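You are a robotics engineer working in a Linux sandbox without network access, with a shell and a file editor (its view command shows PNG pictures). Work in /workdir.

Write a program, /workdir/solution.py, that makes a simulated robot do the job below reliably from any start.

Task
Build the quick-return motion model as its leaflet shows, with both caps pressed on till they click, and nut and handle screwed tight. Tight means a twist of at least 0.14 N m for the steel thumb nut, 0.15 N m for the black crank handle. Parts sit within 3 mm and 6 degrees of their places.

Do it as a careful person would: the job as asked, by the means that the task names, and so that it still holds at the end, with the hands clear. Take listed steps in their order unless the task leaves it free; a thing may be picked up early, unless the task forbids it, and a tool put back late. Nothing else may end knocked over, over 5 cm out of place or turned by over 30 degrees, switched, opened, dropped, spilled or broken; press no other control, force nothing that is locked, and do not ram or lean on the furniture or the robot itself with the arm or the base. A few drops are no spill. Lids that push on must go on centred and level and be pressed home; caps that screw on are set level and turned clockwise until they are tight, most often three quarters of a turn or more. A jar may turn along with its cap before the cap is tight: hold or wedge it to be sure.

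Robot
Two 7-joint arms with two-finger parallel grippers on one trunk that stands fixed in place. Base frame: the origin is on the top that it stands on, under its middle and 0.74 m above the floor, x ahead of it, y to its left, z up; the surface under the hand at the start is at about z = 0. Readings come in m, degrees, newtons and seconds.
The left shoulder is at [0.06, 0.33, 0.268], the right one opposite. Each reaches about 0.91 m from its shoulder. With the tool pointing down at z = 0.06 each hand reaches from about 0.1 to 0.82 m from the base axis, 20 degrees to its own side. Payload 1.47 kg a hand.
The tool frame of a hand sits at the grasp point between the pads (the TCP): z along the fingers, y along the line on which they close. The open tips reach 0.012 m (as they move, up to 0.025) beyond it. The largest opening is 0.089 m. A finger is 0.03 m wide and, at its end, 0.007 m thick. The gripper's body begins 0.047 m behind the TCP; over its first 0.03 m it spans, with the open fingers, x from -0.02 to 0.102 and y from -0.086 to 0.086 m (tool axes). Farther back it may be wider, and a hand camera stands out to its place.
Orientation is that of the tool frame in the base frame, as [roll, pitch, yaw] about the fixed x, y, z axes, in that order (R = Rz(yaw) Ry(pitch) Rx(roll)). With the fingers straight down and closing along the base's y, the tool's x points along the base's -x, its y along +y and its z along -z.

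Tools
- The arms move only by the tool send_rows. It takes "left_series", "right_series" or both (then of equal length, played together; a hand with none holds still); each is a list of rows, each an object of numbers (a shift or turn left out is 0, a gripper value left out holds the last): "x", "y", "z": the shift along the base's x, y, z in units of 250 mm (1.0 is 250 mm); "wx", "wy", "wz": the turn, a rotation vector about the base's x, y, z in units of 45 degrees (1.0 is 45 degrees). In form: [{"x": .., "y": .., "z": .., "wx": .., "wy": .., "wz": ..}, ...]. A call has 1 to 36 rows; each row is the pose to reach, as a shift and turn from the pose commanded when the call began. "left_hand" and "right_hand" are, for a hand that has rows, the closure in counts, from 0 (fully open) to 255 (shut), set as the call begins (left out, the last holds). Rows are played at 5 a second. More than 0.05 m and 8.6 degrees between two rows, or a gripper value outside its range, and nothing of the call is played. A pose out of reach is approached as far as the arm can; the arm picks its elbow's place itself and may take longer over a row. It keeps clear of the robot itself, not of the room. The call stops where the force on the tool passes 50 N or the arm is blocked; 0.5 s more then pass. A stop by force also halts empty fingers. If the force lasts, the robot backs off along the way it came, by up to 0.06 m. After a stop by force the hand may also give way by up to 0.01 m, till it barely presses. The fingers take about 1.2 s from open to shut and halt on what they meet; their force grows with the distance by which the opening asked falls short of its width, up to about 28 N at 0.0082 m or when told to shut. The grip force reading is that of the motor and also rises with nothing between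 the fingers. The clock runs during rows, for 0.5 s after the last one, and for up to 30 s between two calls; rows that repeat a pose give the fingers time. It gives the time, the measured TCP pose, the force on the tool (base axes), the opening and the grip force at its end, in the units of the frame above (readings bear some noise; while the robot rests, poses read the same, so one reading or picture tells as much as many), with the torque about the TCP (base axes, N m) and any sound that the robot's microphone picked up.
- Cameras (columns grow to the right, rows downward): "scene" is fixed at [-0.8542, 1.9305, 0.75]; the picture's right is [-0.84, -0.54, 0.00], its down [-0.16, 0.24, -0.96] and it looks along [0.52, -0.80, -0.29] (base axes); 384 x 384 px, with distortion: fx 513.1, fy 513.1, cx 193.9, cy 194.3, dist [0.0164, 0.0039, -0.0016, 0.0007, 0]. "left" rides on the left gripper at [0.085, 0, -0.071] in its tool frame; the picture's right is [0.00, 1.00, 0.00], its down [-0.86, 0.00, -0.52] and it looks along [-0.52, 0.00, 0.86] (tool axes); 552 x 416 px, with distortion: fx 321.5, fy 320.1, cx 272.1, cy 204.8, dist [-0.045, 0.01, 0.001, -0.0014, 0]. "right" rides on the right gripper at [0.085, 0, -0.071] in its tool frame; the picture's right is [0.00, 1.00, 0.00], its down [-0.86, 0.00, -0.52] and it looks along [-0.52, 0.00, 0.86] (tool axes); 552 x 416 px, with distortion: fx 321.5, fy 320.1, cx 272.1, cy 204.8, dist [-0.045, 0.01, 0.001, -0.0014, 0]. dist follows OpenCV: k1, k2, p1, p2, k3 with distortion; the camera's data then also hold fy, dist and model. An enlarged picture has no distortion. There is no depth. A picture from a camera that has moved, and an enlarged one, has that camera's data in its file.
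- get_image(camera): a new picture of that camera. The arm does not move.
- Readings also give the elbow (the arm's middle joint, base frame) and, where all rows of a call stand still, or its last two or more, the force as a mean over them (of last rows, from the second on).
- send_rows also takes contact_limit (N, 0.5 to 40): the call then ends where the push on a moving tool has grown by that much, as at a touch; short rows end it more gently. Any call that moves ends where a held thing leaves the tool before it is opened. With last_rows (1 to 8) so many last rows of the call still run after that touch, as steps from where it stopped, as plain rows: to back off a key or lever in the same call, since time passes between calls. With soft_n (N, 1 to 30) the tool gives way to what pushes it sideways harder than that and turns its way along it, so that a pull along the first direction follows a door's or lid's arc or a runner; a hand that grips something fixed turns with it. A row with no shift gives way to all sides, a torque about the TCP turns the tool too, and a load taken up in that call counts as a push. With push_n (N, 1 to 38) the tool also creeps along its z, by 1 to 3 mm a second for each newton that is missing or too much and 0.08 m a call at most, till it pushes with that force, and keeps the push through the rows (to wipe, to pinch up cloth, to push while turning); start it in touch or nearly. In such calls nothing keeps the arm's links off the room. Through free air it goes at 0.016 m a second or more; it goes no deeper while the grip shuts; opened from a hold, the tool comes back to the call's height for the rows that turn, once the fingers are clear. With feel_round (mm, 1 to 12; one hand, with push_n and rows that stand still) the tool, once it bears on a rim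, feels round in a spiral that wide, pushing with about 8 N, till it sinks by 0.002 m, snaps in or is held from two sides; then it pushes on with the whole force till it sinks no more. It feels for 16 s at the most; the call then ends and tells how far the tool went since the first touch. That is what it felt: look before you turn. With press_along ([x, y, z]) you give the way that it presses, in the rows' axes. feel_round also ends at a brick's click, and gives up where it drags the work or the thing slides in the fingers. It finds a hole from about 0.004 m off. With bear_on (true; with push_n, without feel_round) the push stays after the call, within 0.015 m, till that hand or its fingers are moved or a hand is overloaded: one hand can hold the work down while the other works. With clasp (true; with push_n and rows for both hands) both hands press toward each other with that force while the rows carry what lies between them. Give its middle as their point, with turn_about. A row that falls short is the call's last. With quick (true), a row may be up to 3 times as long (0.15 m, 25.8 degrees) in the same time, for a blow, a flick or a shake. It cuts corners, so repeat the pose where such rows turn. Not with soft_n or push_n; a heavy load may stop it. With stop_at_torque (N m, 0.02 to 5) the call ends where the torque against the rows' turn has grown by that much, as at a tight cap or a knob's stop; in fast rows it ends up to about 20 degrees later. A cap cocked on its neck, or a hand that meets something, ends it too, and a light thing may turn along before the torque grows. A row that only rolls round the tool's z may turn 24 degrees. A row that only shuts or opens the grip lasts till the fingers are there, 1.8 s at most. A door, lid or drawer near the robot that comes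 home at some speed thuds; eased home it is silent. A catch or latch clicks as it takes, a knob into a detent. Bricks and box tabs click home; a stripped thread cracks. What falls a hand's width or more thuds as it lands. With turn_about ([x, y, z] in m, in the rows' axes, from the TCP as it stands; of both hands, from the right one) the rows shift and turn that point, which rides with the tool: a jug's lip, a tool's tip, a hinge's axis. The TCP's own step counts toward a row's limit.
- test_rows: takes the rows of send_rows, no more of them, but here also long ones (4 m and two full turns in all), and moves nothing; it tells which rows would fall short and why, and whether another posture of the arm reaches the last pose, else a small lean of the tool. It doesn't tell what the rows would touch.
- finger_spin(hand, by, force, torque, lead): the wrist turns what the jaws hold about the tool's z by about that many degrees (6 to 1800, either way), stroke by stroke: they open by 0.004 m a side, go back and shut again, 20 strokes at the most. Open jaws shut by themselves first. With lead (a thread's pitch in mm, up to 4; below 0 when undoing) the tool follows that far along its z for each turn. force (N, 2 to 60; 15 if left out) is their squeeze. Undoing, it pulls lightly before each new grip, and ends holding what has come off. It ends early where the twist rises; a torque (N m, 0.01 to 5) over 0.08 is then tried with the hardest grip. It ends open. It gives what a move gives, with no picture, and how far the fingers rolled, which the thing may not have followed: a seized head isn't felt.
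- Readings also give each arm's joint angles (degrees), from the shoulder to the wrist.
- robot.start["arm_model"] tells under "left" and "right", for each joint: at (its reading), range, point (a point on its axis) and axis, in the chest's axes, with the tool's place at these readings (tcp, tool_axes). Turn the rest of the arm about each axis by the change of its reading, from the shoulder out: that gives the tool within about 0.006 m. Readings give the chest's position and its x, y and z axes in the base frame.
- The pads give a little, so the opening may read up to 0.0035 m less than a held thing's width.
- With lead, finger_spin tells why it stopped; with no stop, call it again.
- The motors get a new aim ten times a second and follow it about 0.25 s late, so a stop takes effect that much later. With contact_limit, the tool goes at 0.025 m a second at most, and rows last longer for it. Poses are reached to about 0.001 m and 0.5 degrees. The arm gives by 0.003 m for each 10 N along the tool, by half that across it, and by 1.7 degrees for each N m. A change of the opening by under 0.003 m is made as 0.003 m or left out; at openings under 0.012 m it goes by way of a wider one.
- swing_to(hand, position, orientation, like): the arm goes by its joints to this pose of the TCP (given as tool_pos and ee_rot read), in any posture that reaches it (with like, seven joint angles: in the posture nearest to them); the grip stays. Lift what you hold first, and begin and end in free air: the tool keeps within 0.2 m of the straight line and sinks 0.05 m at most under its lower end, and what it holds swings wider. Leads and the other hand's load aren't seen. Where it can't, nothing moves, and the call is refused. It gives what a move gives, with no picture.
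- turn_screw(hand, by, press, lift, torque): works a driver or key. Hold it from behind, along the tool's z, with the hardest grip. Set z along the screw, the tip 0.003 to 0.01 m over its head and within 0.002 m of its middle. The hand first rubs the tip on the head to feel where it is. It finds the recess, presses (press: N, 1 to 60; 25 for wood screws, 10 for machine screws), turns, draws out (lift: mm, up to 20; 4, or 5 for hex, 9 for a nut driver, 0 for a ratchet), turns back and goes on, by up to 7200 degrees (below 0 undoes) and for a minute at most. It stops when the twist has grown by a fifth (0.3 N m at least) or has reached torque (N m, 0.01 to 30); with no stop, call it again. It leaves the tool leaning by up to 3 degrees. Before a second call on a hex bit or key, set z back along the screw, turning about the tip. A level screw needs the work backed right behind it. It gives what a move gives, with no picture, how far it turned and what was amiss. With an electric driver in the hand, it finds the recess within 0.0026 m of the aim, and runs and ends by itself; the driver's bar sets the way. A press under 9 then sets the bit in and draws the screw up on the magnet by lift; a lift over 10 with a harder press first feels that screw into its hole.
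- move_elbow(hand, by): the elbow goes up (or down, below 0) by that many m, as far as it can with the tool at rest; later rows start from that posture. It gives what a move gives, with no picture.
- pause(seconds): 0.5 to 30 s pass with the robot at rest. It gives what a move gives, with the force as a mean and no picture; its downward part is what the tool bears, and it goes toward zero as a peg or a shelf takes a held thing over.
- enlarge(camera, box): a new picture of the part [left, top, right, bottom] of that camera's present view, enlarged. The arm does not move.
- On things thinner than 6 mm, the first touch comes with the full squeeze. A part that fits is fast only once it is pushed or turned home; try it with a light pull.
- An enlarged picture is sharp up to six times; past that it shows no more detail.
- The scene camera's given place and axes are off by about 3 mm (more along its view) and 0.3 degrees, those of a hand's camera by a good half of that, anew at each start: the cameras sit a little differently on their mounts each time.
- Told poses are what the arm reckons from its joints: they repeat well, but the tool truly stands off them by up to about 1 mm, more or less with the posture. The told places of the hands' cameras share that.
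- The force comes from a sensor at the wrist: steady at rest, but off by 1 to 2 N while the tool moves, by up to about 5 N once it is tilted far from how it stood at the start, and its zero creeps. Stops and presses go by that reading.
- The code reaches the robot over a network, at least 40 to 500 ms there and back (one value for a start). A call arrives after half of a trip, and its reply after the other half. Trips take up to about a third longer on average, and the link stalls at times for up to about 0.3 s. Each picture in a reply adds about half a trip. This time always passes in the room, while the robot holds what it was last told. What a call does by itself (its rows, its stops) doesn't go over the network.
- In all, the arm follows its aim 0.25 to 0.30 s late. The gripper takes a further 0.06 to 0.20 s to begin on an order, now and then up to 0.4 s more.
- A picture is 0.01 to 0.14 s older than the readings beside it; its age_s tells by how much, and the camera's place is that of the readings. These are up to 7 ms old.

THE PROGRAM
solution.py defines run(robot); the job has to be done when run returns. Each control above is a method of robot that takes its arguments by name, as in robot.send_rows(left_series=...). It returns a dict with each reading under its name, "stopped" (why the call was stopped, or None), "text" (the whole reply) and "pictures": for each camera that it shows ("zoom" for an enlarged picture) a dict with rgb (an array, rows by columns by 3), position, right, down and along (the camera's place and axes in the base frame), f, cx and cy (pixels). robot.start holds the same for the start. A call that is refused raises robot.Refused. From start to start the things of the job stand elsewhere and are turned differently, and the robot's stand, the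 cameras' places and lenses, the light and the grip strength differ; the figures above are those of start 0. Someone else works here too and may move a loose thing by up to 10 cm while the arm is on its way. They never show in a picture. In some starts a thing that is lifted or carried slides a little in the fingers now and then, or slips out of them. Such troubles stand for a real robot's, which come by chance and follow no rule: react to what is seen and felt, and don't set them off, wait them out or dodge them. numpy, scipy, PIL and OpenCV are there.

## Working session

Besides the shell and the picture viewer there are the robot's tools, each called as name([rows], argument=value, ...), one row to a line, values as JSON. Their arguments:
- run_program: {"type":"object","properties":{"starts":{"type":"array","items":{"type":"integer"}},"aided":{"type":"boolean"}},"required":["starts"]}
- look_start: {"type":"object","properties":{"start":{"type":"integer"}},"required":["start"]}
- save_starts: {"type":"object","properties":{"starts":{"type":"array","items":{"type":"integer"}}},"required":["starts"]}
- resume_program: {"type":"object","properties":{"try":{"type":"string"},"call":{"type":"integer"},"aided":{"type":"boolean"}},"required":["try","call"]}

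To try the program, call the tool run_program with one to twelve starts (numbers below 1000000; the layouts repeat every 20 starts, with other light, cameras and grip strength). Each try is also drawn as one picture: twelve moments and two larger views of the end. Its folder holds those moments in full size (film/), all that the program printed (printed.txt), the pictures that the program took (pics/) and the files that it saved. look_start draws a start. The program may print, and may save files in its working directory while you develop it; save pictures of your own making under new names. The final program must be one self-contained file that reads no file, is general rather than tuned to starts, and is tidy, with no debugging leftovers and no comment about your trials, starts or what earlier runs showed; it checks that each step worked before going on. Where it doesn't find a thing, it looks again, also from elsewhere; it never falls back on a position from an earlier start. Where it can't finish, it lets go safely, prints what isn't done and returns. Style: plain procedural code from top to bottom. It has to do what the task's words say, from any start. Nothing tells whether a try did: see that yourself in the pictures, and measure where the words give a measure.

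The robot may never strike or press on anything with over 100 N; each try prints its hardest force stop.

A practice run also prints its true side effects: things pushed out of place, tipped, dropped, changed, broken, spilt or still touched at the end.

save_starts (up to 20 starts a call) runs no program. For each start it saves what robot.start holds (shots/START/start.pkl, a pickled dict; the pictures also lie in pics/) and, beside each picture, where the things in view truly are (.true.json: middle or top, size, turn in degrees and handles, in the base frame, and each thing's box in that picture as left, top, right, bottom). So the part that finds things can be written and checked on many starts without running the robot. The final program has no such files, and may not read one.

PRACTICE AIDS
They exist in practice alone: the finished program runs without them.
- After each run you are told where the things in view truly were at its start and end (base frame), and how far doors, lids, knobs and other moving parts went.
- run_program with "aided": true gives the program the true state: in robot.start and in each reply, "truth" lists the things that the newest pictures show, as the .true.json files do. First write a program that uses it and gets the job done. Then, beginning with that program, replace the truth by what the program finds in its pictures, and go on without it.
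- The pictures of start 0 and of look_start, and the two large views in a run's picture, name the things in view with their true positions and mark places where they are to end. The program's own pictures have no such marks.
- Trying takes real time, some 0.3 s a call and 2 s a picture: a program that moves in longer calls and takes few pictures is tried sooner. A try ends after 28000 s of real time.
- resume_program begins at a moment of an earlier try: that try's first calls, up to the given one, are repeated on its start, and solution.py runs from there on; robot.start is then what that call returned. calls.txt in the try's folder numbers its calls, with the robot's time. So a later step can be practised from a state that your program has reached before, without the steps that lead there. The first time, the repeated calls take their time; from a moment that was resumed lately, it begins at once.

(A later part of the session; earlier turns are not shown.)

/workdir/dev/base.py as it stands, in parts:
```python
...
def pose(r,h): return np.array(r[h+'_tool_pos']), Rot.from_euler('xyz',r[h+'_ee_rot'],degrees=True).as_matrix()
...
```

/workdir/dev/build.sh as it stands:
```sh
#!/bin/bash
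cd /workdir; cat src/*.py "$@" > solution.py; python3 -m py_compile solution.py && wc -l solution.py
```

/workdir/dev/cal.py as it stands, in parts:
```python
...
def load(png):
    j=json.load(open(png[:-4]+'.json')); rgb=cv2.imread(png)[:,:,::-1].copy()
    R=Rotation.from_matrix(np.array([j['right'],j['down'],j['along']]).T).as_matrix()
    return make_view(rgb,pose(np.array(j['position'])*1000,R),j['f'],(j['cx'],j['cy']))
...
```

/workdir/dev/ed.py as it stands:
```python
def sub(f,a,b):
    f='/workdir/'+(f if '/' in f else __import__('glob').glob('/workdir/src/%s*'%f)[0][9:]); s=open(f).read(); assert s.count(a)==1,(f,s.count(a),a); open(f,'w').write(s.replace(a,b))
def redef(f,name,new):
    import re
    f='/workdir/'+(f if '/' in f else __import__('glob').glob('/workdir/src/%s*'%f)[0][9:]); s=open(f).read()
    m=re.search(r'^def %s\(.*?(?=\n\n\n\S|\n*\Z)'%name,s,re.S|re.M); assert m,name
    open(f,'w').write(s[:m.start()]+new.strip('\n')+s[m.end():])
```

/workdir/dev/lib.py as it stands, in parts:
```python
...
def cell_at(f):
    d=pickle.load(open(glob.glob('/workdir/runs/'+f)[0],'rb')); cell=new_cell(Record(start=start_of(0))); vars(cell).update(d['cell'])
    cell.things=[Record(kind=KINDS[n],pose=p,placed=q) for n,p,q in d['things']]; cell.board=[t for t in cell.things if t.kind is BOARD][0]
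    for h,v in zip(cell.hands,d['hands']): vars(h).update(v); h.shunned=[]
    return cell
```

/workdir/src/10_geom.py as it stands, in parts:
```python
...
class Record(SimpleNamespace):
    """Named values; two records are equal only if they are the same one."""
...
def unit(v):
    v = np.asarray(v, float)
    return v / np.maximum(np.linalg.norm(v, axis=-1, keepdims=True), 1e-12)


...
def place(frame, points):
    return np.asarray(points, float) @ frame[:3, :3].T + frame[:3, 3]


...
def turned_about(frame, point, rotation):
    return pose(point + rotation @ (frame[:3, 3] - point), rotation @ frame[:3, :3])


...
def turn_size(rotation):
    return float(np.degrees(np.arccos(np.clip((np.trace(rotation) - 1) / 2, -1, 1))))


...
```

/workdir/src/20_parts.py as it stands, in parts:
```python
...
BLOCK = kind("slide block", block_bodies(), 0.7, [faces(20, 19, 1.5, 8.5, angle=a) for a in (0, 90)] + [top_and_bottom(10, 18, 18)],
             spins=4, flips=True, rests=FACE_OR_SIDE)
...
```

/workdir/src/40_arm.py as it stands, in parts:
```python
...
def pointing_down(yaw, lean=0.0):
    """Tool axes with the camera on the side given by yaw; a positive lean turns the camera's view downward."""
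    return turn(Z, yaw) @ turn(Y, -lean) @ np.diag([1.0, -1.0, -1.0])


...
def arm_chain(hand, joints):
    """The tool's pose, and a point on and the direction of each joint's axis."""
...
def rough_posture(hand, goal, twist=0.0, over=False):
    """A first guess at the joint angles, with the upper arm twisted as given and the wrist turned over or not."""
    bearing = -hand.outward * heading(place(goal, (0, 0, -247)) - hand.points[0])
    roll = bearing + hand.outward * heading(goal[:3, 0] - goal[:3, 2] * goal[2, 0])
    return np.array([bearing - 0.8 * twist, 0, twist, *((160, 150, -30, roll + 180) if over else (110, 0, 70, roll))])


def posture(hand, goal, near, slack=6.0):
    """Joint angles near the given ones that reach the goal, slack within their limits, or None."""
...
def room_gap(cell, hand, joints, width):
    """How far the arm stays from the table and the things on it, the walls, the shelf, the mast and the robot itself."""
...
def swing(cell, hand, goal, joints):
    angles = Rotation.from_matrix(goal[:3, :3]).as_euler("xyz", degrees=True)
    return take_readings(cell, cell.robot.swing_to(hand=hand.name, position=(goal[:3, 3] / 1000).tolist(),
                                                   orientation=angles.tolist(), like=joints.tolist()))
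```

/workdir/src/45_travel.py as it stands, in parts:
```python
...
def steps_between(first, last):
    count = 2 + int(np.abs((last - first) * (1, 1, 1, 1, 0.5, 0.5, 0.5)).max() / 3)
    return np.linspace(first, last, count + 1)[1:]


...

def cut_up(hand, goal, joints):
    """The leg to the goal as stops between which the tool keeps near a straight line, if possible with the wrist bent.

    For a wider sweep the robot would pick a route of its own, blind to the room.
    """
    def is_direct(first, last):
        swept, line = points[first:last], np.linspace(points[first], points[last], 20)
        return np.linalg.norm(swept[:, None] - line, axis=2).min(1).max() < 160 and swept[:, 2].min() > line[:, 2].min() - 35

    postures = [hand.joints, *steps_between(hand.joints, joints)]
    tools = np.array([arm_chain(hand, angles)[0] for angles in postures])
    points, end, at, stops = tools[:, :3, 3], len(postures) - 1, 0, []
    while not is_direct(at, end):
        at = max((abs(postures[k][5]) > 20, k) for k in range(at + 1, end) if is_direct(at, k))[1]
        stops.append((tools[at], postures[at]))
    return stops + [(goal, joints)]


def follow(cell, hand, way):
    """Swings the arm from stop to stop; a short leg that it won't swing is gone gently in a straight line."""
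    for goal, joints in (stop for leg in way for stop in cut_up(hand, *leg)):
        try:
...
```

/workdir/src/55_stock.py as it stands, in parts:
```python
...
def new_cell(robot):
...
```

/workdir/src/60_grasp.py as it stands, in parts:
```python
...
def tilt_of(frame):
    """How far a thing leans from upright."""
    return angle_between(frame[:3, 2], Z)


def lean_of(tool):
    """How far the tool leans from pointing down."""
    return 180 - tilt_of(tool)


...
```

resume_program(try="056_start145", call=260)

```text
start 145: the program ran to its end; ended at 483 s after 53 calls; force stops 0; side effects: none; picture: runs/064_start145/film.png
truly, at the start (base frame, m): motion board middle [0.271, -0.044, 0.028], turned -89.0 degrees; blue crank wheel middle [0.282, 0.282, 0.027], turned -91.0 degrees; orange timing pin middle [0.513, 0.258, 0.026], turned -29.0 degrees; yellow slotted arm middle [0.269, 0.392, 0.025], turned 13.0 degrees; brass slide block middle [0.194, 0.253, 0.011], turned -42.0 degrees; guide rail middle [0.33, -0.29, 0.015], turned 157.0 degrees; guide rail middle [0.318, -0.395, 0.015], turned -94.0 degrees; green ram middle [0.437, -0.481, 0.03], turned -71.0 degrees; black link middle [0.235, -0.437, 0.021], turned -1.0 degrees; curved red arrow middle [0.208, -0.269, 0.014], turned -153.0 degrees; double red arrow middle [0.491, -0.351, 0.012], turned -148.0 degrees; white push cap middle [0.541, 0.316, 0.007], turned -179.0 degrees; white push cap middle [0.287, 0.152, 0.007], turned 6.0 degrees; steel thumb nut middle [0.375, 0.277, 0.015], turned 91.0 degrees; black crank handle middle [0.467, 0.359, 0.019], turned -98.0 degrees; motion model leaflet middle [0.619, -0.073, 0.133], turned -90.0 degrees
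truly, at the end (base frame, m): motion board middle [0.271, -0.044, 0.028], turned -89.0 degrees; blue crank wheel middle [0.303, -0.013, 0.038], turned -90.0 degrees; orange timing pin middle [0.27, -0.013, 0.026], turned -30.0 degrees; yellow slotted arm middle [0.318, -0.014, 0.048], turned -81.0 degrees; brass slide block middle [0.305, 0.139, 0.005], turned 89.0 degrees; guide rail middle [0.33, -0.29, 0.015], turned 157.0 degrees; guide rail middle [0.318, -0.395, 0.015], turned -94.0 degrees; green ram middle [0.437, -0.481, 0.03], turned -71.0 degrees; black link middle [0.235, -0.437, 0.021], turned -1.0 degrees; curved red arrow middle [0.208, -0.269, 0.014], turned -153.0 degrees; double red arrow middle [0.491, -0.351, 0.012], turned -148.0 degrees; white push cap middle [0.287, 0.152, 0.007], turned 6.0 degrees; steel thumb nut middle [0.375, 0.277, 0.015], turned 91.0 degrees; black crank handle middle [0.467, 0.359, 0.019], turned -98.0 degrees; parts board middle [0.356, 0.319, 0.014], turned -88.0 degrees; parts board middle [0.321, -0.36, 0.009], turned -91.0 degrees
00.  -16. -122.] it found no way there; nothing moved
  REF [ 57.   2.  -3. 135. -41.  25. -97.] it found no way there; nothing moved
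  REF [  21.  -23.   23.  143.  -29.   23. -130.] it found no way there; nothing moved
  REF [ 30. -23.   0. 134.   0.  69. -40.] it found no way there; nothing moved
other away
  ok right [-45. -41.  -0. 135.  -0.  86.   0.] res -0.0 [-45. -42.  -0. 135.   0.  86.  -0.]
  REF [  57.    5.  -15.  121. -100.  -16. -122.] it found no way there; nothing moved
  REF [ 57.   2.  -3. 135. -41.  25. -97.] it found no way there; nothing moved
  REF [  21.  -23.   23.  143.  -29.   23. -130.] it found no way there; nothing moved
  REF [ 30. -23.   0. 134.   0.  69. -40.] it found no way there; nothing moved
no load
  ok left [  57.    5.  -15.  121. -100.  -16. -122.] res -0.0 [  57.    5.  -15.  121. -100.  -17. -123.]
  ok left [  56.    8.  -29.  103. -176.  -70. -154.] res -0.0 [  58.    8.  -32.  103. -175.  -70. -154.]
  ok left [ 57.   2.  -3. 135. -41.  25. -97.] res 0.0 [ 62.   2.  -8. 135. -41.  25. -97.]
  ok left [  56.    8.  -29.  103. -176.  -70. -154.] res -0.1 [  55.    8.  -28.  103. -176.  -70. -154.]
  ok left [  21.  -23.   23.  143.  -29.   23. -130.] res -0.0 [  20.  -23.   24.  143.  -29.   23. -130.]
  ok left [  56.    8.  -29.  103. -176.  -70. -154.] res -0.0 [  55.    8.  -28.  104. -176.  -70. -154.]
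  ok left [ 30. -23.   0. 134.   0.  69. -40.] res 0.5 [ 30. -23.   0. 134.  -0.  68. -40.]
  ok left [  56.    8.  -29.  103. -176.  -70. -154.] res 0.3 [  57.    8.  -30.  104. -176.  -70. -154.]
other back
  ok right [ -1. -27.  -0. 128.  -0.  80.   0.] res 0.1 [ -2. -27.  -0. 128.   0.  79.  -0.]
  ok left [  57.    5.  -15.  121. -100.  -16. -122.] res 0.0 [  57.    5.  -15.  121.  -99.  -17. -124.]
  ok left [  56.    8.  -29.  103. -176.  -70. -154.] res -0.1 [  57.    8.  -30.  104. -176.  -70. -154.]
  ok left [ 57.   2.  -3. 135. -41.  25. -97.] res 0.1 [ 60.   2.  -6. 135. -41.  25. -98.]
  ok left [  56.    8.  -29.  103. -176.  -70. -154.] res 0.0 [  55.    8.  -28.  103. -176.  -70. -154.]
  ok left [  21.  -23.   23.  143.  -29.   23. -130.] res -0.0 [  20.  -23.   24.  143.  -29.   23. -130.]
  ok left [  56.    8.  -29.  103. -176.  -70. -154.] res -0.0 [  55.    8.  -28.  103. -176.  -70. -154.]
  ok left [ 30. -23.   0. 134.   0.  69. -40.] res 0.2 [ 30. -23.   0. 134.   0.  69. -40.]
  ok left [  56.    8.  -29.  103. -176.  -70. -154.] res 1.1 [  55.    8.  -28.  103. -176.  -70. -154.]
```

```bash
cd /workdir && cat > dev/q51.py <<'E'
__name__='x'; exec(open('/workdir/dev/lib.py').read())
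import re
cell=cell_at('056_start145/c0182.pkl'); h,o=cell.hands
IH=pickle.load(open('/workdir/runs/056_start145/k0246_load_slide_block.pkl','rb'))['pose']
def arr(s): return np.array(s.split(),float)
L=open('/workdir/runs/057_start145/log.txt').read().split('\n')[:40]
def info(a,b):
    S=np.vstack([a,steps_between(a,b)]); T=[arm_chain(h,q)[0] for q in S]
    t=[tilt_of(x@IH) for x in T]; up=T[0][2,:3]; r=[np.degrees(np.arccos(np.clip(x[2,:3]@up,-1,1))) for x in T]
    return 'thing %.0f %.0f %.0f  rel %.0f %.0f  dq %s'%(t[0],max(t),t[-1],max(r),r[-1],(b-a).round()),'q6 %.0f %.0f'%(a[5],b[5])
for l,n in zip(L,L[1:]):
    if 'swing left' in l:
        a,b=[arr(x) for x in re.findall(r'\[([^\]]*)\]',l)[:2]]
        print('REF' if 'REFUSED' in n else 'ok ',*info(a,b))
for l in open('/workdir/runs/063_start145/swings.txt').read().split('\n')[:7]:
    a,b=[arr(x) for x in re.findall(r'\[([^\]]*)\]',l)[:2]]; print('ok ',*info(a,b))
a=arr('-6.5 -18.9 10.9 110.3 -122.8 -67.6 -111.4')
for b in ('45.71  -18.65    1.9   132.85  -35.65   35.33 -102.56','36.57   -4.      2.08  119.77  -37.15   29.22 -110.19','40.68  -11.77    2.27  113.94  -37.46   40.94 -109.18'): print('REF',*info(a,arr(b)))
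E
python3 dev/q51.py | cut -c1-170
```

```text
REF thing 15 40 0  rel 53 15  dq [  0.  -6.  29.  35. 151. 107.  64.] q6 -70 37
REF thing 15 40 40  rel 53 53  dq [ 0. -3. 15. 18. 76. 54. 32.] q6 -70 -16
ok  thing 15 32 32  rel 36 36  dq [ 0. -2.  7.  9. 38. 27. 16.] q6 -70 -43
REF thing 32 40 40  rel 29 29  dq [ 1. -2.  7.  9. 38. 27. 16.] q6 -44 -16
REF thing 32 40 0  rel 42 32  dq [-34.  -4.  57.  26. 112.  81.  49.] q6 -44 38
REF thing 32 40 36  rel 38 38  dq [-17.  -2.  28.  13.  56.  40.  25.] q6 -44 -3
ok  thing 32 40 40  rel 23 23  dq [-8. -1. 14.  7. 28. 20. 12.] q6 -44 -23
REF thing 40 40 36  rel 21 21  dq [-17.  -1.  23.   6.  25.  21.  15.] q6 -24 -3
REF thing 40 40 0  rel 40 40  dq [ 36.  -3. -19.  19.  84.  60.  37.] q6 -24 37
REF thing 40 40 30  rel 28 28  dq [18. -2. -9. 10. 42. 30. 19.] q6 -24 6
REF thing 40 41 0  rel 40 40  dq [ 37.  -8. -19.  18.  83.  67.  37.] q6 -24 43
REF thing 40 41 32  rel 27 27  dq [18. -4. -9.  9. 42. 33. 19.] q6 -24 10
ok  thing 40 40 40  rel 1 0  dq [  3.  -1.   0. -13. -27.  -5.  31.] q6 -24 -29
REF thing 40 44 0  rel 40 40  dq [ 30.  -2. -16.  32. 111.  66.   7.] q6 -29 37
REF thing 40 44 39  rel 34 34  dq [15. -1. -8. 16. 55. 33.  3.] q6 -29 4
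ok  thing 40 45 45  rel 20 20  dq [ 8. -1. -4.  8. 28. 16.  2.] q6 -29 -13
ok  thing 44 44 39  rel 17 17  dq [ 15.  -1. -12.  10.  35.  16.  -5.] q6 -12 4
ok  thing 39 39 0  rel 39 39  dq [ 28.  -1. -20.  16.  56.  32.   3.] q6 5 37
ok  thing 0 0 0  rel 0 0  dq [ -4.  11.   0. -12.   9.   0. -11.] q6 36 37
ok  thing 15 44 44  rel 56 56  dq [-32.  -7.  45.  19.  74.  47.  25.] q6 -70 -23
ok  thing 44 44 44  rel 0 0  dq [  2.  -0.   0.  -9. -21.  -2.  24.] q6 -22 -25
ok  thing 44 44 44  rel 0 0  dq [-16. -14.   0.   3.  -3. -20.   0.] q6 -25 -45
ok  thing 44 44 44  rel 0 0  dq [-21.  -6.   0.  -6.   0. -24.  -4.] q6 -44 -68
ok  thing 44 73 73  rel 35 35  dq [ -1. -10.  21.  12.  57.  44.  -8.] q6 -68 -24
ok  thing 72 72 0  rel 73 73  dq [  0.  29.  38. -18.  52.  97.  18.] q6 -24 73
ok  thing 0 1 0  rel 1 0  dq [  3.  20.   1.  16. -25. -16.  22.] q6 73 57
REF thing 44 65 27  rel 44 44  dq [ 52.   0.  -9.  23.  87. 103.   9.] q6 -68 35
REF thing 44 65 29  rel 41 41  dq [43. 15. -9.  9. 86. 97.  1.] q6 -68 29
REF thing 44 70 34  rel 42 42  dq [ 47.   7.  -9.   4.  85. 109.   2.] q6 -68 41
```

```bash
cd /workdir && cat > dev/t_swing2.py <<'E'
import pickle
np.set_printoptions(precision=0,suppress=True,linewidth=200)
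def run(robot):
    st=robot.start; robot.start=dict(pickle.load(open('/workdir/shots/0/start.pkl','rb')),**{k:v for k,v in st.items() if k!='pictures'})
    cell=new_cell(robot); hand,other=cell.hands; rng=np.random.default_rng(0)
    def tilts(a,b): return np.array([lean_of(arm_chain(hand,q)[0]) for q in np.linspace(a,b,30)])
    def go(h,j,tool=None):
        j=np.array(j,float); t0=robot.pause(seconds=0.5)['time']; a=h.joints; t=tilts(a,j); s='%.0f %.1f %.0f'%(t[0],t.max(),t[-1])
        try: r=swing(cell,h,arm_chain(h,j)[0] if tool is None else tool,j); print('ok',s,'res %.1f'%(r['time']-t0-0.86-0.0194*np.abs(h.joints-a).max()),end=' | '); return True
        except robot.Refused as e: print('REF',s,end=' | '); return False
    g=pose((250,-520,330),pointing_down(-45)); go(other,posture(other,g,other.joints),g)
    for j in ([57.48,-1.27,-3.27,133.44,-38.92,29.91,-99.7],[20.75,-22.67,22.93,143.21,-28.92,23.11,-130.13]):
        home,tool=hand.joints,hand.tool
        def via(j):
            t=tilts(hand.joints,j); m=np.linspace(hand.joints,j,30)[t.argmax()]; T=arm_chain(hand,m)[0]
            return go(hand,m,turned_about(T,T[:3,3],Rotation.from_rotvec(0.08*np.cross(-Z,T[:3,2])).as_matrix())) and go(hand,j)
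        print('via peak',via(np.array(j))); print('back',via(home))
    via(np.array([20.75,-22.67,22.93,143.21,-28.92,23.11,-130.13])); print()
    for want in (8,12,16,20,24,28,32,36,40,44):
        for _ in range(4000):
            g=pose((rng.uniform(250,450),rng.uniform(80,420),rng.uniform(260,330)),pointing_down(rng.uniform(-180,180)))
            j=posture(hand,g,rough_posture(hand,g,rng.choice([0,35,-35,70,-70])))
            if j is None: continue
            if lean_of(hand.tool)>3: go(hand,j,g); continue
            if abs(tilts(hand.joints,j).max()-want)<2 and len(cut_up(hand,g,j))==1 and min(room_gap(cell,hand,q,88) for q in steps_between(hand.joints,j))>20: go(hand,j,g); break
E
dev/build.sh dev/t_swing2.py
```

```text
2712 solution.py
```

resume_program(try="056_start145", call=260)

```text
start 145: the program ran to its end; ended at 406 s after 16 calls; force stops 0; side effects: motion die is still touched; picture: runs/065_start145/film.png
truly, at the start (base frame, m): motion board middle [0.271, -0.044, 0.028], turned -89.0 degrees; blue crank wheel middle [0.282, 0.282, 0.027], turned -91.0 degrees; orange timing pin middle [0.513, 0.258, 0.026], turned -29.0 degrees; yellow slotted arm middle [0.269, 0.392, 0.025], turned 13.0 degrees; brass slide block middle [0.194, 0.253, 0.011], turned -42.0 degrees; guide rail middle [0.33, -0.29, 0.015], turned 157.0 degrees; guide rail middle [0.318, -0.395, 0.015], turned -94.0 degrees; green ram middle [0.437, -0.481, 0.03], turned -71.0 degrees; black link middle [0.235, -0.437, 0.021], turned -1.0 degrees; curved red arrow middle [0.208, -0.269, 0.014], turned -153.0 degrees; double red arrow middle [0.491, -0.351, 0.012], turned -148.0 degrees; white push cap middle [0.541, 0.316, 0.007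], turned -179.0 degrees; white push cap middle [0.287, 0.152, 0.007], turned 6.0 degrees; steel thumb nut middle [0.375, 0.277, 0.015], turned 91.0 degrees; black crank handle middle [0.467, 0.359, 0.019], turned -98.0 degrees; motion model leaflet middle [0.619, -0.073, 0.133], turned -90.0 degrees
truly, at the end (base frame, m): motion board middle [0.271, -0.044, 0.028], turned -89.0 degrees; blue crank wheel middle [0.303, -0.013, 0.038], turned -90.0 degrees; orange timing pin middle [0.27, -0.013, 0.026], turned -30.0 degrees; yellow slotted arm middle [0.318, -0.014, 0.048], turned -81.0 degrees; brass slide block middle [0.379, 0.15, 0.236], turned 0.0 degrees; guide rail middle [0.33, -0.29, 0.015], turned 157.0 degrees; guide rail middle [0.318, -0.395, 0.015], turned -94.0 degrees; green ram middle [0.437, -0.481, 0.03], turned -71.0 degrees; black link middle [0.235, -0.437, 0.021], turned -1.0 degrees; curved red arrow middle [0.208, -0.269, 0.014], turned -153.0 degrees; double red arrow middle [0.491, -0.351, 0.012], turned -148.0 degrees; white push cap middle [0.287, 0.152, 0.007], turned 6.0 degrees; steel thumb nut middle [0.375, 0.277, 0.015], turned 91.0 degrees; black crank handle middle [0.467, 0.359, 0.019], turned -98.0 degrees; parts board middle [0.356, 0.319, 0.014], turned -88.0 degrees; parts board middle [0.321, -0.36, 0.009], turned -91.0 degrees
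ok 0 0.1 0 res 0.1 | REF 0 56.1 56 | via peak False
ok 0 0.2 0 res 0.0 | ok 0 0.2 0 res 0.0 | back True
REF 0 64.6 65 | via peak False
ok 0 0.2 0 res 0.0 | ok 0 0.2 0 res 0.0 | back True
REF 0 64.6 65 |
```

```bash
cd /workdir && python3 - <<'E'
s=open('dev/t_swing2.py').read()
s=s.replace("    def tilts(a,b): return np.array([lean_of(arm_chain(hand,q)[0])","    IH=pickle.load(open('/workdir/runs/056_start145/k0246_load_slide_block.pkl','rb'))['pose']\n    def tilts(a,b): return np.array([tilt_of(arm_chain(hand,q)[0]@IH)")
s=s.replace("np.cross(-Z,T[:3,2])","np.cross(Z,(T@IH)[:3,2])")
s=s.replace("pointing_down(rng.uniform(-180,180)))","pointing_down(rng.uniform(-180,180),L))").replace("    for want in","    L=min((15,-15),key=lambda l:tilt_of(pose(axes=pointing_down(0,l))@IH))\n    for want in").replace("lean_of(hand.tool)>3","tilt_of(hand.tool@IH)>3").replace("range(4000)","range(1500)")
s=s.replace("if tilt_of(hand.tool@IH)>3: go(hand,j,g); continue","if tilt_of(hand.tool@IH)>3:\n                if go(hand,j,g): continue\n                break")
open('dev/t_swing2.py','w').write(s)
E
dev/build.sh dev/t_swing2.py
```

```text
2716 solution.py
```

resume_program(try="056_start145", call=260)

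```text
start 145: the program ran to its end; ended at 418 s after 36 calls; force stops 0; side effects: motion die is still touched; picture: runs/066_start145/film.png
truly, at the start (base frame, m): motion board middle [0.271, -0.044, 0.028], turned -89.0 degrees; blue crank wheel middle [0.282, 0.282, 0.027], turned -91.0 degrees; orange timing pin middle [0.513, 0.258, 0.026], turned -29.0 degrees; yellow slotted arm middle [0.269, 0.392, 0.025], turned 13.0 degrees; brass slide block middle [0.194, 0.253, 0.011], turned -42.0 degrees; guide rail middle [0.33, -0.29, 0.015], turned 157.0 degrees; guide rail middle [0.318, -0.395, 0.015], turned -94.0 degrees; green ram middle [0.437, -0.481, 0.03], turned -71.0 degrees; black link middle [0.235, -0.437, 0.021], turned -1.0 degrees; curved red arrow middle [0.208, -0.269, 0.014], turned -153.0 degrees; double red arrow middle [0.491, -0.351, 0.012], turned -148.0 degrees; white push cap middle [0.541, 0.316, 0.007], turned -179.0 degrees; white push cap middle [0.287, 0.152, 0.007], turned 6.0 degrees; steel thumb nut middle [0.375, 0.277, 0.015], turned 91.0 degrees; black crank handle middle [0.467, 0.359, 0.019], turned -98.0 degrees; motion model leaflet middle [0.619, -0.073, 0.133], turned -90.0 degrees
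truly, at the end (base frame, m): motion board middle [0.271, -0.044, 0.028], turned -89.0 degrees; blue crank wheel middle [0.303, -0.013, 0.038], turned -90.0 degrees; orange timing pin middle [0.27, -0.013, 0.026], turned -30.0 degrees; yellow slotted arm middle [0.318, -0.014, 0.048], turned -81.0 degrees; brass slide block middle [0.379, 0.149, 0.237], turned 0.0 degrees; guide rail middle [0.33, -0.29, 0.015], turned 157.0 degrees; guide rail middle [0.318, -0.395, 0.015], turned -94.0 degrees; green ram middle [0.437, -0.481, 0.03], turned -71.0 degrees; black link middle [0.235, -0.437, 0.021], turned -1.0 degrees; curved red arrow middle [0.208, -0.269, 0.014], turned -153.0 degrees; double red arrow middle [0.491, -0.351, 0.012], turned -148.0 degrees; white push cap middle [0.287, 0.152, 0.007], turned 6.0 degrees; steel thumb nut middle [0.375, 0.277, 0.015], turned 91.0 degrees; black crank handle middle [0.467, 0.359, 0.019], turned -98.0 degrees; parts board middle [0.356, 0.319, 0.014], turned -88.0 degrees; parts board middle [0.321, -0.36, 0.009], turned -91.0 degrees
ok 15 15.4 15 res 0.1 | REF 15 43.8 44 | via peak False
ok 15 15.3 15 res -0.0 | ok 16 16.4 15 res 0.1 | back True
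REF 15 53.6 54 | via peak False
ok 15 15.4 15 res 0.1 | ok 17 16.5 15 res 0.0 | back True
REF 15 53.7 54 | 
REF 15 59.5 0 | REF 15 75.2 0 | REF 15 60.5 0 | REF 15 59.2 0 | REF 15 69.9 0 | REF 15 59.7 0 | REF 15 63.6 0 | REF 15 75.3 0 | REF 15 61.3 0 | REF 15 70.5 0 |
```

```bash
cd /workdir && cat > dev/q52.py <<'E'
__name__='x'; exec(open('/workdir/dev/lib.py').read())
import re
cell=cell_at('056_start145/c0182.pkl'); h,o=cell.hands
IH=pickle.load(open('/workdir/runs/056_start145/k0246_load_slide_block.pkl','rb'))['pose']
def arr(s): return np.array(s.split(),float)
D=[]
L=open('/workdir/runs/057_start145/log.txt').read().split('\n')[:40]
for l,n in zip(L,L[1:]):
    if 'swing left' in l: D.append((*[arr(x) for x in re.findall(r'\[([^\]]*)\]',l)[:2]],'REFUSED' in n))
for l in open('/workdir/runs/063_start145/swings.txt').read().split('\n')[:8]: D.append((*[arr(x) for x in re.findall(r'\[([^\]]*)\]',l)[:2]],False))
home=D[0][0]
for j in ([57.48,-1.27,-3.27,133.44,-38.92,29.91,-99.7],[20.75,-22.67,22.93,143.21,-28.92,23.11,-130.13]):
    S=np.linspace(home,j,30); T=[arm_chain(h,q)[0] for q in S]
    D.append((home,S[np.argmax([lean_of(t) for t in T])],True)); D.append((home,S[np.argmax([tilt_of(t@IH) for t in T])],True))
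for a,b,ref in D:
    T=np.array([arm_chain(h,q)[0] for q in np.linspace(a,b,5)])
    print('REF' if ref else 'ok ',' '.join('(%3.0f %3.0f)'%tuple(np.degrees(np.arcsin(t[2,:2]))) for t in T),'z',T[:,2,3].round(),b[4:6].round(), 'thing z',np.array([place(t@IH,(0,0,5))[2] for t in T]).round())
print(IH.round(2))
E
python3 dev/q52.py | cut -c1-200
```

```text
REF ( -0  -0) (-14  32) (-43  25) (-43  -1) (-15  -0) z [260. 248. 271. 216. 108.] [-24.  37.] thing z [236. 227. 251. 193.  82.]
REF ( -0  -0) ( -4  19) (-14  32) (-29  34) (-43  25) z [260. 241. 248. 264. 271.] [-100.  -16.] thing z [236. 218. 227. 244. 250.]
ok  ( -0  -0) ( -1  10) ( -4  19) ( -8  27) (-14  32) z [260. 247. 241. 242. 248.] [-138.  -43.] thing z [236. 223. 218. 220. 227.]
REF (-14  32) (-21  35) (-29  34) (-36  30) (-43  25) z [248. 256. 264. 270. 271.] [-100.  -16.] thing z [227. 235. 244. 249. 250.]
REF (-14  32) (-37  30) (-49  10) (-36  -5) (-15   0) z [248. 269. 254. 189. 107.] [-26.  38.] thing z [227. 248. 233. 165.  82.]
REF (-14  32) (-25  34) (-37  30) (-46  20) (-49  10) z [248. 260. 269. 268. 255.] [-82.  -3.] thing z [227. 239. 249. 248. 233.]
ok  (-14  32) (-20  34) (-25  34) (-31  33) (-37  30) z [248. 254. 260. 265. 269.] [-110.  -23.] thing z [227. 233. 239. 245. 249.]
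REF (-37  30) (-42  25) (-46  20) (-48  15) (-49  10) z [268. 269. 267. 262. 255.] [-82.  -3.] thing z [248. 249. 246. 241. 233.]
REF (-37  30) (-48  16) (-45   2) (-31  -5) (-15   0) z [268. 262. 226. 168. 107.] [-23.  37.] thing z [248. 241. 203. 143.  82.]
REF (-37  30) (-44  23) (-48  16) (-49   8) (-45   2) z [268. 269. 262. 248. 226.] [-65.   6.] thing z [248. 248. 241. 226. 203.]
REF (-37  30) (-48  17) (-47   3) (-33  -5) (-15   0) z [268. 276. 251. 199. 140.] [-24.  43.] thing z [248. 255. 229. 174. 115.]
REF (-37  30) (-44  24) (-48  17) (-50  10) (-47   3) z [268. 276. 276. 268. 252.] [-66.  10.] thing z [248. 256. 255. 247. 229.]
ok  (-37  30) (-37  30) (-37  30) (-37  30) (-37  30) z [268. 283. 296. 310. 324.] [-134.  -29.] thing z [248. 263. 276. 290. 304.]
REF (-37  30) (-55  14) (-54  -2) (-36  -9) (-15   0) z [324. 327. 286. 201. 107.] [-23.  37.] thing z [304. 308. 265. 177.  82.]
REF (-37  30) (-47  23) (-55  14) (-58   5) (-54  -2) z [324. 329. 327. 313. 286.] [-78.   4.] thing z [304. 310. 308. 293. 265.]
ok  (-37  30) (-42  27) (-47  23) (-52  19) (-55  14) z [324. 327. 330. 330. 327.] [-106.  -13.] thing z [304. 308. 310. 310. 308.]
ok  (-55  14) (-57  10) (-58   5) (-57   1) (-54  -2) z [326. 322. 314. 302. 286.] [-78.   4.] thing z [307. 303. 294. 282. 265.]
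ok  (-54  -2) (-46  -7) (-36  -9) (-26  -6) (-15   0) z [287. 247. 201. 152. 107.] [-23.  37.] thing z [266. 225. 177. 127.  82.]
ok  (-15  -0) (-15  -0) (-15  -0) (-15  -0) (-15  -0) z [107. 108. 108. 108. 108.] [-14.  37.] thing z [82. 83. 83. 83. 82.]
ok  ( -0  -0) ( -5  19) (-15  33) (-28  36) (-43  28) z [260. 247. 262. 288. 306.] [-101.  -23.] thing z [236. 224. 241. 268. 287.]
ok  (-43  29) (-43  29) (-43  29) (-43  29) (-43  29) z [306. 314. 322. 329. 337.] [-121.  -25.] thing z [287. 295. 303. 310. 318.]
ok  (-43  28) (-43  28) (-43  28) (-43  28) (-43  28) z [336. 356. 375. 391. 406.] [-123.  -45.] thing z [317. 337. 356. 372. 387.]
ok  (-43  28) (-43  28) (-43  28) (-43  28) (-43  29) z [407. 425. 443. 460. 476.] [-122.  -68.] thing z [387. 406. 424. 441. 457.]
ok  (-43  29) (-50  32) (-56  31) (-64  25) (-72  18) z [476. 514. 550. 574. 580.] [-66. -24.] thing z [457. 499. 537. 564. 571.]
ok  (-72  18) (-79   2) (-61  -9) (-38 -11) (-15  -0) z [581. 548. 476. 387. 320.] [-16.  73.] thing z [572. 535. 458. 363. 295.]
ok  (-15  -0) (-16   1) (-16   1) (-16   1) (-15  -0) z [320. 281. 241. 202. 163.] [-41.  57.] thing z [295. 256. 216. 176. 137.]
ok  (-15  -0) (-13   5) (-11   6) (-12   4) (-15   0) z [163. 170. 168. 163. 162.] [36. 49.] thing z [137. 145. 144. 138. 137.]
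REF ( -0  -0) ( -3  21) (-14  36) (-30  37) (-45  25) z [260. 246. 262. 287. 298.] [-96. -11.] thing z [236. 223. 242. 268. 279.]
REF ( -0  -0) ( -2  19) (-11  33) (-24  38) (-39  32) z [260. 246. 257. 279. 296.] [-105.  -18.] thing z [236. 223. 236. 260. 277.]
REF ( -0  -0) ( -4  25) (-14  43) (-29  45) (-45  34) z [260. 264. 309. 360. 386.] [-85. -12.] thing z [236. 242. 291. 344. 370.]
REF ( -0  -0) ( -3  23) (-11  40) (-24  47) (-38  40) z [260. 261. 297. 344. 379.] [-95. -19.] thing z [236. 239. 278. 328. 363.]
[[ 0.96  0.   -0.27 10.03]
 [ 0.   -1.   -0.   -0.01]
 [-0.27  0.   -0.96 28.6 ]
 [ 0.    0.    0.    1.  ]]
```

```bash
cd /workdir && python3 - <<'E'
s=open('dev/q52.py').read().split("for a,b,ref in D:")[0]
s+='''
P=[]
for n,(a,b,ref) in enumerate(D):
    T=np.array([arm_chain(h,q)[0] for q in np.linspace(a,b,30)]); P.append(T)
ref=np.array([d[2] for d in D])
rng=np.random.default_rng(0); best=[]
for ax in unit(rng.normal(size=(6000,3))):
    for nm,f in (('tilt',lambda T:np.degrees(np.arccos(np.clip(T[:,2,:3]@ax,-1,1)))),):
        e=np.array([(lambda t:t.max()-max(t[0],t[-1]))(f(T)) for T in P])
        o=np.sort(e); acc=max((( e>th)==ref).sum() for th in o); best.append((acc,nm,ax.round(2).tolist()))
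print(len(ref),sorted(best)[-3:])
for (a,b,r),T in zip(D,P):
    R=[t[:3,:3] for t in T]
    print(int(r),'turn %.0f'%turn_size(R[-1]@R[0].T),'len %.0f'%np.linalg.norm(T[-1,:3,3]-T[0,:3,3]),'dev %.0f'%np.linalg.norm(T[:,None,:3,3]-np.linspace(T[0,:3,3],T[-1,:3,3],40),axis=2).min(1).max(),'tilt %.0f %.0f'%(lean_of(T[0]),lean_of(T[-1])),a[4:].round(),b[4:].round(),b[:4].round())
'''
open('dev/q53.py','w').write(s)
E
python3 dev/q53.py | cut -c1-200
```

```text
31 [(np.int64(27), 'tilt', [0.65, -0.47, 0.6]), (np.int64(27), 'tilt', [0.66, -0.46, 0.59]), (np.int64(28), 'tilt', [0.63, -0.45, 0.63])]
1 turn 166 len 227 dev 221 tilt 0 15 [-176.  -70. -154.] [-24.  37. -90.] [ 57.   2.   0. 139.]
1 turn 99 len 299 dev 35 tilt 0 53 [-176.  -70. -154.] [-100.  -16. -122.] [ 57.   5. -15. 121.]
0 turn 49 len 203 dev 13 tilt 0 36 [-176.  -70. -154.] [-138.  -43. -138.] [ 57.   6. -22. 112.]
1 turn 53 len 105 dev 11 tilt 36 53 [-138.  -44. -138.] [-100.  -16. -122.] [ 57.   5. -15. 121.]
1 turn 157 len 148 dev 112 tilt 36 15 [-138.  -44. -138.] [-26.  38. -89.] [ 22.   2.  35. 139.]
1 turn 80 len 111 dev 28 tilt 36 51 [-138.  -44. -138.] [ -82.   -3. -113.] [ 39.   4.   7. 125.]
0 turn 40 len 90 dev 6 tilt 36 51 [-138.  -44. -138.] [-110.  -23. -126.] [ 48.   5.  -8. 119.]
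1 turn 41 len 38 dev 10 tilt 51 51 [-107.  -24. -128.] [ -82.   -3. -113.] [ 39.   4.   7. 125.]
1 turn 121 len 208 dev 54 tilt 51 15 [-107.  -24. -128.] [-23.  37. -91.] [ 92.   2. -35. 139.]
1 turn 61 len 60 dev 23 tilt 51 45 [-107.  -24. -128.] [ -65.    6. -110.] [ 74.   4. -26. 129.]
1 turn 121 len 184 dev 57 tilt 51 15 [-107.  -24. -128.] [-24.  43. -91.] [ 93.  -3. -35. 137.]
1 turn 61 len 54 dev 27 tilt 51 47 [-107.  -24. -128.] [ -66.   10. -110.] [ 74.   1. -26. 128.]
0 turn 0 len 56 dev 6 tilt 51 51 [-107.  -24. -128.] [-134.  -29.  -97.] [ 59.   4. -16. 106.]
1 turn 121 len 254 dev 64 tilt 51 15 [-134.  -29.  -98.] [-23.  37. -91.] [ 92.   2. -35. 139.]
1 turn 60 len 60 dev 37 tilt 51 54 [-134.  -29.  -98.] [-78.   4. -94.] [ 77.   3. -27. 123.]
0 turn 30 len 46 dev 7 tilt 51 59 [-134.  -29.  -98.] [-106.  -13.  -96.] [ 69.   4. -23. 114.]
0 turn 31 len 49 dev 8 tilt 59 54 [-113.  -12.  -89.] [-78.   4. -94.] [ 77.   3. -27. 123.]
0 turn 67 len 250 dev 28 tilt 54 15 [-79.   5. -94.] [-23.  37. -91.] [ 92.   2. -35. 139.]
0 turn 0 len 68 dev 1 tilt 15 15 [-23.  36. -91.] [ -14.   37. -102.] [ 80.  13. -27. 127.]
0 turn 93 len 293 dev 39 tilt 0 56 [-176.  -70. -154.] [-101.  -23. -129.] [ 24.   1.  16. 122.]
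0 turn 0 len 30 dev 3 tilt 56 56 [-100.  -22. -131.] [-121.  -25. -107.] [ 30.   0.  12. 113.]
0 turn 0 len 131 dev 7 tilt 56 56 [-120.  -25. -108.] [-123.  -45. -108.] [ 13. -13.  12. 116.]
0 turn 0 len 130 dev 7 tilt 56 56 [-123.  -44. -108.] [-122.  -68. -112.] [ -8. -19.  12. 110.]
0 turn 46 len 187 dev 11 tilt 56 87 [-123.  -68. -111.] [ -66.  -24. -119.] [ -8. -29.  32. 123.]
0 turn 98 len 271 dev 103 tilt 87 15 [ -67.  -24. -118.] [ -16.   73. -100.] [ -8.  -0.  70. 104.]
0 turn 0 len 157 dev 17 tilt 15 15 [ -15.   73. -100.] [-41.  57. -78.] [ -4.  20.  70. 120.]
0 turn 0 len 143 dev 28 tilt 15 15 [-40.  57. -79.] [  36.   49. -144.] [-20. -43.  69. 146.]
1 turn 105 len 306 dev 43 tilt 0 56 [-176.  -70. -154.] [ -96.  -11. -122.] [ 57.   2. -14. 121.]
1 turn 93 len 298 dev 37 tilt 0 55 [-176.  -70. -154.] [-105.  -18. -126.] [ 57.   3. -16. 119.]
1 turn 107 len 282 dev 69 tilt 0 65 [-176.  -70. -154.] [ -85.  -12. -139.] [ 34. -11.   3. 128.]
1 turn 96 len 282 dev 59 tilt 0 64 [-176.  -70. -154.] [ -95.  -19. -141.] [ 37.  -9.  -1. 125.]
```

```bash
cd /workdir && python3 - <<'E'
exec(open('/workdir/dev/ed.py').read())
redef('45','cut_up','''def cut_up(hand, goal, joints):
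    """The leg to the goal as stops between which the tool keeps near a straight line.

    For a wider sweep the robot would pick a route of its own, blind to the room; with a load, it turns its wrist
    over only bit by bit.
    """
    def is_direct(first, last):
        swept, line = points[first:last], np.linspace(points[first], points[last], 20)
        bends = postures[first:last + 1, 5]
        return (np.linalg.norm(swept[:, None] - line, axis=2).min(1).max() < 160 and swept[:, 2].min() > line[:, 2].min() - 35
                and (not turns_over or np.abs(bends).min() > 25 or last - first < 4))

    postures = np.vstack([hand.joints, steps_between(hand.joints, joints)])
    tools = np.array([arm_chain(hand, angles)[0] for angles in postures])
    points, end, at, stops = tools[:, :3, 3], len(postures) - 1, 0, []
    turns_over = hand.load is not None and min(hand.joints[5], joints[5]) < 0
    while not is_direct(at, end):
        at = max(step for step in range(at + 1, end) if is_direct(at, step))
        stops.append((tools[at], postures[at]))
    return stops + [(goal, joints)]
''')
E
cat > dev/t_swing2.py <<'E'
import pickle
np.set_printoptions(precision=0,suppress=True,linewidth=200)
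def run(robot):
    st=robot.start; robot.start=dict(pickle.load(open('/workdir/shots/0/start.pkl','rb')),**{k:v for k,v in st.items() if k!='pictures'})
    cell=new_cell(robot); hand,other=cell.hands; rng=np.random.default_rng(0)
    g=pose((250,-520,330),pointing_down(-45)); swing(cell,other,g,posture(other,g,other.joints))
    hand.load=Record(kind=BLOCK); hand.in_hand=pose((0,0,25)); hand.squeezed=hand.width; n=0
    while n<14:
        g=pose((rng.uniform(200,450),rng.uniform(80,420),rng.uniform(200,330)),pointing_down(rng.uniform(-180,180),rng.choice([-15,0,15])))
        j=posture(hand,g,rough_posture(hand,g,rng.choice([0,35,-35]),hand.joints[5]>0))
        if j is None or j[5]*hand.joints[5]>0 or min(room_gap(cell,hand,q,88) for q in steps_between(hand.joints,j))<20: continue
        n+=1; print('%.0f>%.0f:'%(hand.joints[5],j[5]),end=' ')
        for T,q in cut_up(hand,g,j):
            t0=robot.pause(seconds=0.5)['time']; a=hand.joints
            try: r=swing(cell,hand,T,q); e=r['time']-t0-0.86-0.0194*np.abs(hand.joints-a).max(); print('%.0f'%q[5]+'*'*(e>0.4),end=' ')
            except robot.Refused: print('REF%.0f'%q[5],end=' ')
        print()
E
dev/build.sh dev/t_swing2.py
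```

```text
2708 solution.py
```

resume_program(try="056_start145", call=260)

```text
start 145: the program crashed; ended at 396 s after 3 calls; force stops 0; side effects: motion die is still touched; picture: runs/067_start145/film.png
truly, at the start (base frame, m): motion board middle [0.271, -0.044, 0.028], turned -89.0 degrees; blue crank wheel middle [0.282, 0.282, 0.027], turned -91.0 degrees; orange timing pin middle [0.513, 0.258, 0.026], turned -29.0 degrees; yellow slotted arm middle [0.269, 0.392, 0.025], turned 13.0 degrees; brass slide block middle [0.194, 0.253, 0.011], turned -42.0 degrees; guide rail middle [0.33, -0.29, 0.015], turned 157.0 degrees; guide rail middle [0.318, -0.395, 0.015], turned -94.0 degrees; green ram middle [0.437, -0.481, 0.03], turned -71.0 degrees; black link middle [0.235, -0.437, 0.021], turned -1.0 degrees; curved red arrow middle [0.208, -0.269, 0.014], turned -153.0 degrees; double red arrow middle [0.491, -0.351, 0.012], turned -148.0 degrees; white push cap middle [0.541, 0.316, 0.007], turned -179.0 degrees; white push cap middle [0.287, 0.152, 0.007], turned 6.0 degrees; steel thumb nut middle [0.375, 0.277, 0.015], turned 91.0 degrees; black crank handle middle [0.467, 0.359, 0.019], turned -98.0 degrees; motion model leaflet middle [0.619, -0.073, 0.133], turned -90.0 degrees
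truly, at the end (base frame, m): motion board middle [0.271, -0.044, 0.028], turned -89.0 degrees; blue crank wheel middle [0.303, -0.013, 0.038], turned -90.0 degrees; orange timing pin middle [0.27, -0.013, 0.026], turned -30.0 degrees; yellow slotted arm middle [0.318, -0.014, 0.048], turned -81.0 degrees; brass slide block middle [0.427, -0.043, 0.32], turned 53.0 degrees; guide rail middle [0.33, -0.29, 0.015], turned 157.0 degrees; guide rail middle [0.318, -0.395, 0.015], turned -94.0 degrees; green ram middle [0.437, -0.481, 0.03], turned -71.0 degrees; black link middle [0.235, -0.437, 0.021], turned -1.0 degrees; curved red arrow middle [0.208, -0.269, 0.014], turned -153.0 degrees; double red arrow middle [0.491, -0.351, 0.012], turned -148.0 degrees; white push cap middle [0.287, 0.152, 0.007], turned 6.0 degrees; steel thumb nut middle [0.375, 0.277, 0.015], turned 91.0 degrees; black crank handle middle [0.467, 0.359, 0.019], turned -98.0 degrees; motion model leaflet middle [0.619, -0.073, 0.133], turned -90.0 degrees; parts board middle [0.321, -0.36, 0.009], turned -91.0 degrees
-70>58: Traceback (most recent call last):
  File "<frozen runpy>", line 203, in _run_module_as_main
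  File "<frozen runpy>", line 88, in _run_code
  File "solution.py", line 2706, in run
    try: r=swing(cell,hand,T,q); e=r['time']-t0-0.86-0.0194*np.abs(hand.joints-a).max(); print('%.0f'%q[5]+'*'*(e>0.4),end=' ')
                                                                                                           ~~~^^~~~~~~
TypeError: can't multiply sequence by non-int of type 'numpy.bool'
```

```bash
cd /workdir && sed -i "s/'\*'\*(e>0.4)/'*'*bool(e>0.4)/" dev/t_swing2.py && dev/build.sh dev/t_swing2.py
```

```text
2708 solution.py
```

resume_program(try="056_start145", call=260)

```text
start 145: the program crashed; ended at 415 s after 19 calls; force stops 0; side effects: none; picture: runs/068_start145/film.png
truly, at the start (base frame, m): motion board middle [0.271, -0.044, 0.028], turned -89.0 degrees; blue crank wheel middle [0.282, 0.282, 0.027], turned -91.0 degrees; orange timing pin middle [0.513, 0.258, 0.026], turned -29.0 degrees; yellow slotted arm middle [0.269, 0.392, 0.025], turned 13.0 degrees; brass slide block middle [0.194, 0.253, 0.011], turned -42.0 degrees; guide rail middle [0.33, -0.29, 0.015], turned 157.0 degrees; guide rail middle [0.318, -0.395, 0.015], turned -94.0 degrees; green ram middle [0.437, -0.481, 0.03], turned -71.0 degrees; black link middle [0.235, -0.437, 0.021], turned -1.0 degrees; curved red arrow middle [0.208, -0.269, 0.014], turned -153.0 degrees; double red arrow middle [0.491, -0.351, 0.012], turned -148.0 degrees; white push cap middle [0.541, 0.316, 0.007], turned -179.0 degrees; white push cap middle [0.287, 0.152, 0.007], turned 6.0 degrees; steel thumb nut middle [0.375, 0.277, 0.015], turned 91.0 degrees; black crank handle middle [0.467, 0.359, 0.019], turned -98.0 degrees; motion model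 leaflet middle [0.619, -0.073, 0.133], turned -90.0 degrees
truly, at the end (base frame, m): motion board middle [0.271, -0.044, 0.028], turned -89.0 degrees; blue crank wheel middle [0.303, -0.013, 0.038], turned -90.0 degrees; orange timing pin middle [0.27, -0.013, 0.026], turned -30.0 degrees; yellow slotted arm middle [0.318, -0.014, 0.048], turned -81.0 degrees; brass slide block middle [0.524, 0.471, 0.014], turned 129.0 degrees; guide rail middle [0.33, -0.29, 0.015], turned 157.0 degrees; guide rail middle [0.318, -0.395, 0.015], turned -94.0 degrees; green ram middle [0.437, -0.481, 0.03], turned -71.0 degrees; black link middle [0.235, -0.437, 0.021], turned -1.0 degrees; curved red arrow middle [0.208, -0.269, 0.014], turned -153.0 degrees; double red arrow middle [0.491, -0.351, 0.012], turned -148.0 degrees; white push cap middle [0.541, 0.316, 0.007], turned -179.0 degrees; white push cap middle [0.287, 0.152, 0.007], turned 6.0 degrees; steel thumb nut middle [0.375, 0.277, 0.015], turned 91.0 degrees; black crank handle middle [0.467, 0.359, 0.019], turned -98.0 degrees; parts board middle [0.321, -0.36, 0.009], turned -91.0 degrees
      [-3.,  0., -2.],
       [-3.,  0.,  0.],
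       [-3.,  0.,  2.],
       [-3.,  0.,  4.],
       [-3.,  0.,  6.],
       [-3.,  0.,  8.],
       [ 0.,  0., -8.],
       [ 0.,  0., -6.],
       [ 0.,  0., -4.],
       [ 0.,  0., -2.],
       [ 0.,  0.,  0.],
       [ 0.,  0.,  2.],
       [ 0.,  0.,  4.],
       [ 0.,  0.,  6.],
       [ 0.,  0.,  8.],
       [ 3.,  0., -8.],
       [ 3.,  0., -6.],
       [ 3.,  0., -4.],
       [ 3.,  0., -2.],
       [ 3.,  0.,  0.],
       [ 3.,  0.,  2.],
       [ 3.,  0.,  4.],
       [ 3.,  0.,  6.],
       [ 3.,  0.,  8.],
       [ 6.,  0., -8.],
       [ 6.,  0., -6.],
       [ 6.,  0., -4.],
       [ 6.,  0., -2.],
       [ 6.,  0.,  0.],
       [ 6.,  0.,  2.],
       [ 6.,  0.,  4.],
       [ 6.,  0.,  6.],
       [ 6.,  0.,  8.],
       [ 9.,  0., -8.],
       [ 9.,  0., -6.],
       [ 9.,  0., -4.],
       [ 9.,  0., -2.],
       [ 9.,  0.,  0.],
       [ 9.,  0.,  2.],
       [ 9.,  0.,  4.],
       [ 9.,  0.,  6.],
       [ 9.,  0.,  8.]]))], spins=4, flips=True, fixed=False, slab=None, cloud=array([[-10., -10.,   1.],
       [-10., -10.,   2.],
       [-10., -10.,   3.],
       ...,
       [ 10.,  10.,   5.],
       [ 10.,  10.,   7.],
       [ 10.,  10.,   8.]], shape=(694, 3)), rests=[array([[1., 0., 0.],
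       [0., 1., 0.],
       [0., 0., 1.]]), array([[ 1.,  0.,  0.],
       [ 0.,  0., -1.],
       [ 0.,  1.,  0.]])], grasps=None, twins=[], alike=[array([[1., 0., 0., 0.],
       [0., 1., 0., 0.],
       [0., 0., 1., 0.],
       [0., 0., 0., 1.]]), array([[ 0., -1.,  0.,  0.],
       [ 1.,  0.,  0.,  0.],
       [ 0.,  0.,  1.,  0.],
       [ 0.,  0.,  0.,  1.]]), array([[-1., -0.,  0.,  0.],
       [ 0., -1.,  0.,  0.],
       [ 0.,  0.,  1.,  0.],
       [ 0.,  0.,  0.,  1.]]), array([[-0.,  1.,  0.,  0.],
       [-1., -0.,  0.,  0.],
       [ 0.,  0.,  1.,  0.],
       [ 0.,  0.,  0.,  1.]]), array([[ 1.,  0.,  0.,  0.],
       [ 0., -1., -0.,  0.],
       [ 0.,  0., -1., 10.],
       [ 0.,  0.,  0.,  1.]]), array([[ 0., -1.,  0.,  0.],
       [-1., -0., -0.,  0.],
       [ 0.,  0., -1., 10.],
       [ 0.,  0.,  0.,  1.]]), array([[-1., -0.,  0.,  0.],
       [-0.,  1., -0.,  0.],
       [ 0., -0., -1., 10.],
       [ 0.,  0.,  0.,  1.]]), array([[-0.,  1.,  0.,  0.],
       [ 1.,  0., -0.,  0.],
       [-0., -0., -1., 10.],
       [ 0.,  0.,  0.,  1.]])]), pose=array([[ -0.,  -0.,   1., 521.],
       [ -1.,   1.,  -0., 223.],
       [ -1.,  -1.,  -0., 416.],
       [  0.,   0.,   0.,   1.]]))
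```

```bash
cd /workdir && head -4 runs/068_start145/printed.txt | cut -c1-200; cat runs/068_start145/calls.txt | tail -12 | tr '\n' ';'
```

```text
-70>58: -27 -11 5 21 37 58 
57>-77: 25 17 Traceback (most recent call last):
  File "<frozen runpy>", line 203, in _run_module_as_main
  File "<frozen runpy>", line 88, in _run_code
268 401.6 s pause;269 402.8 s swing_to;270 403.9 s pause;271 405.3 s swing_to;272 406.4 s pause;273 407.6 s swing_to;274 408.8 s pause;275 410.4 s swing_to;276 411.5 s pause;277 412.6 s swing_to;278 413.7 s pause;279 415.3 s swing_to;
```

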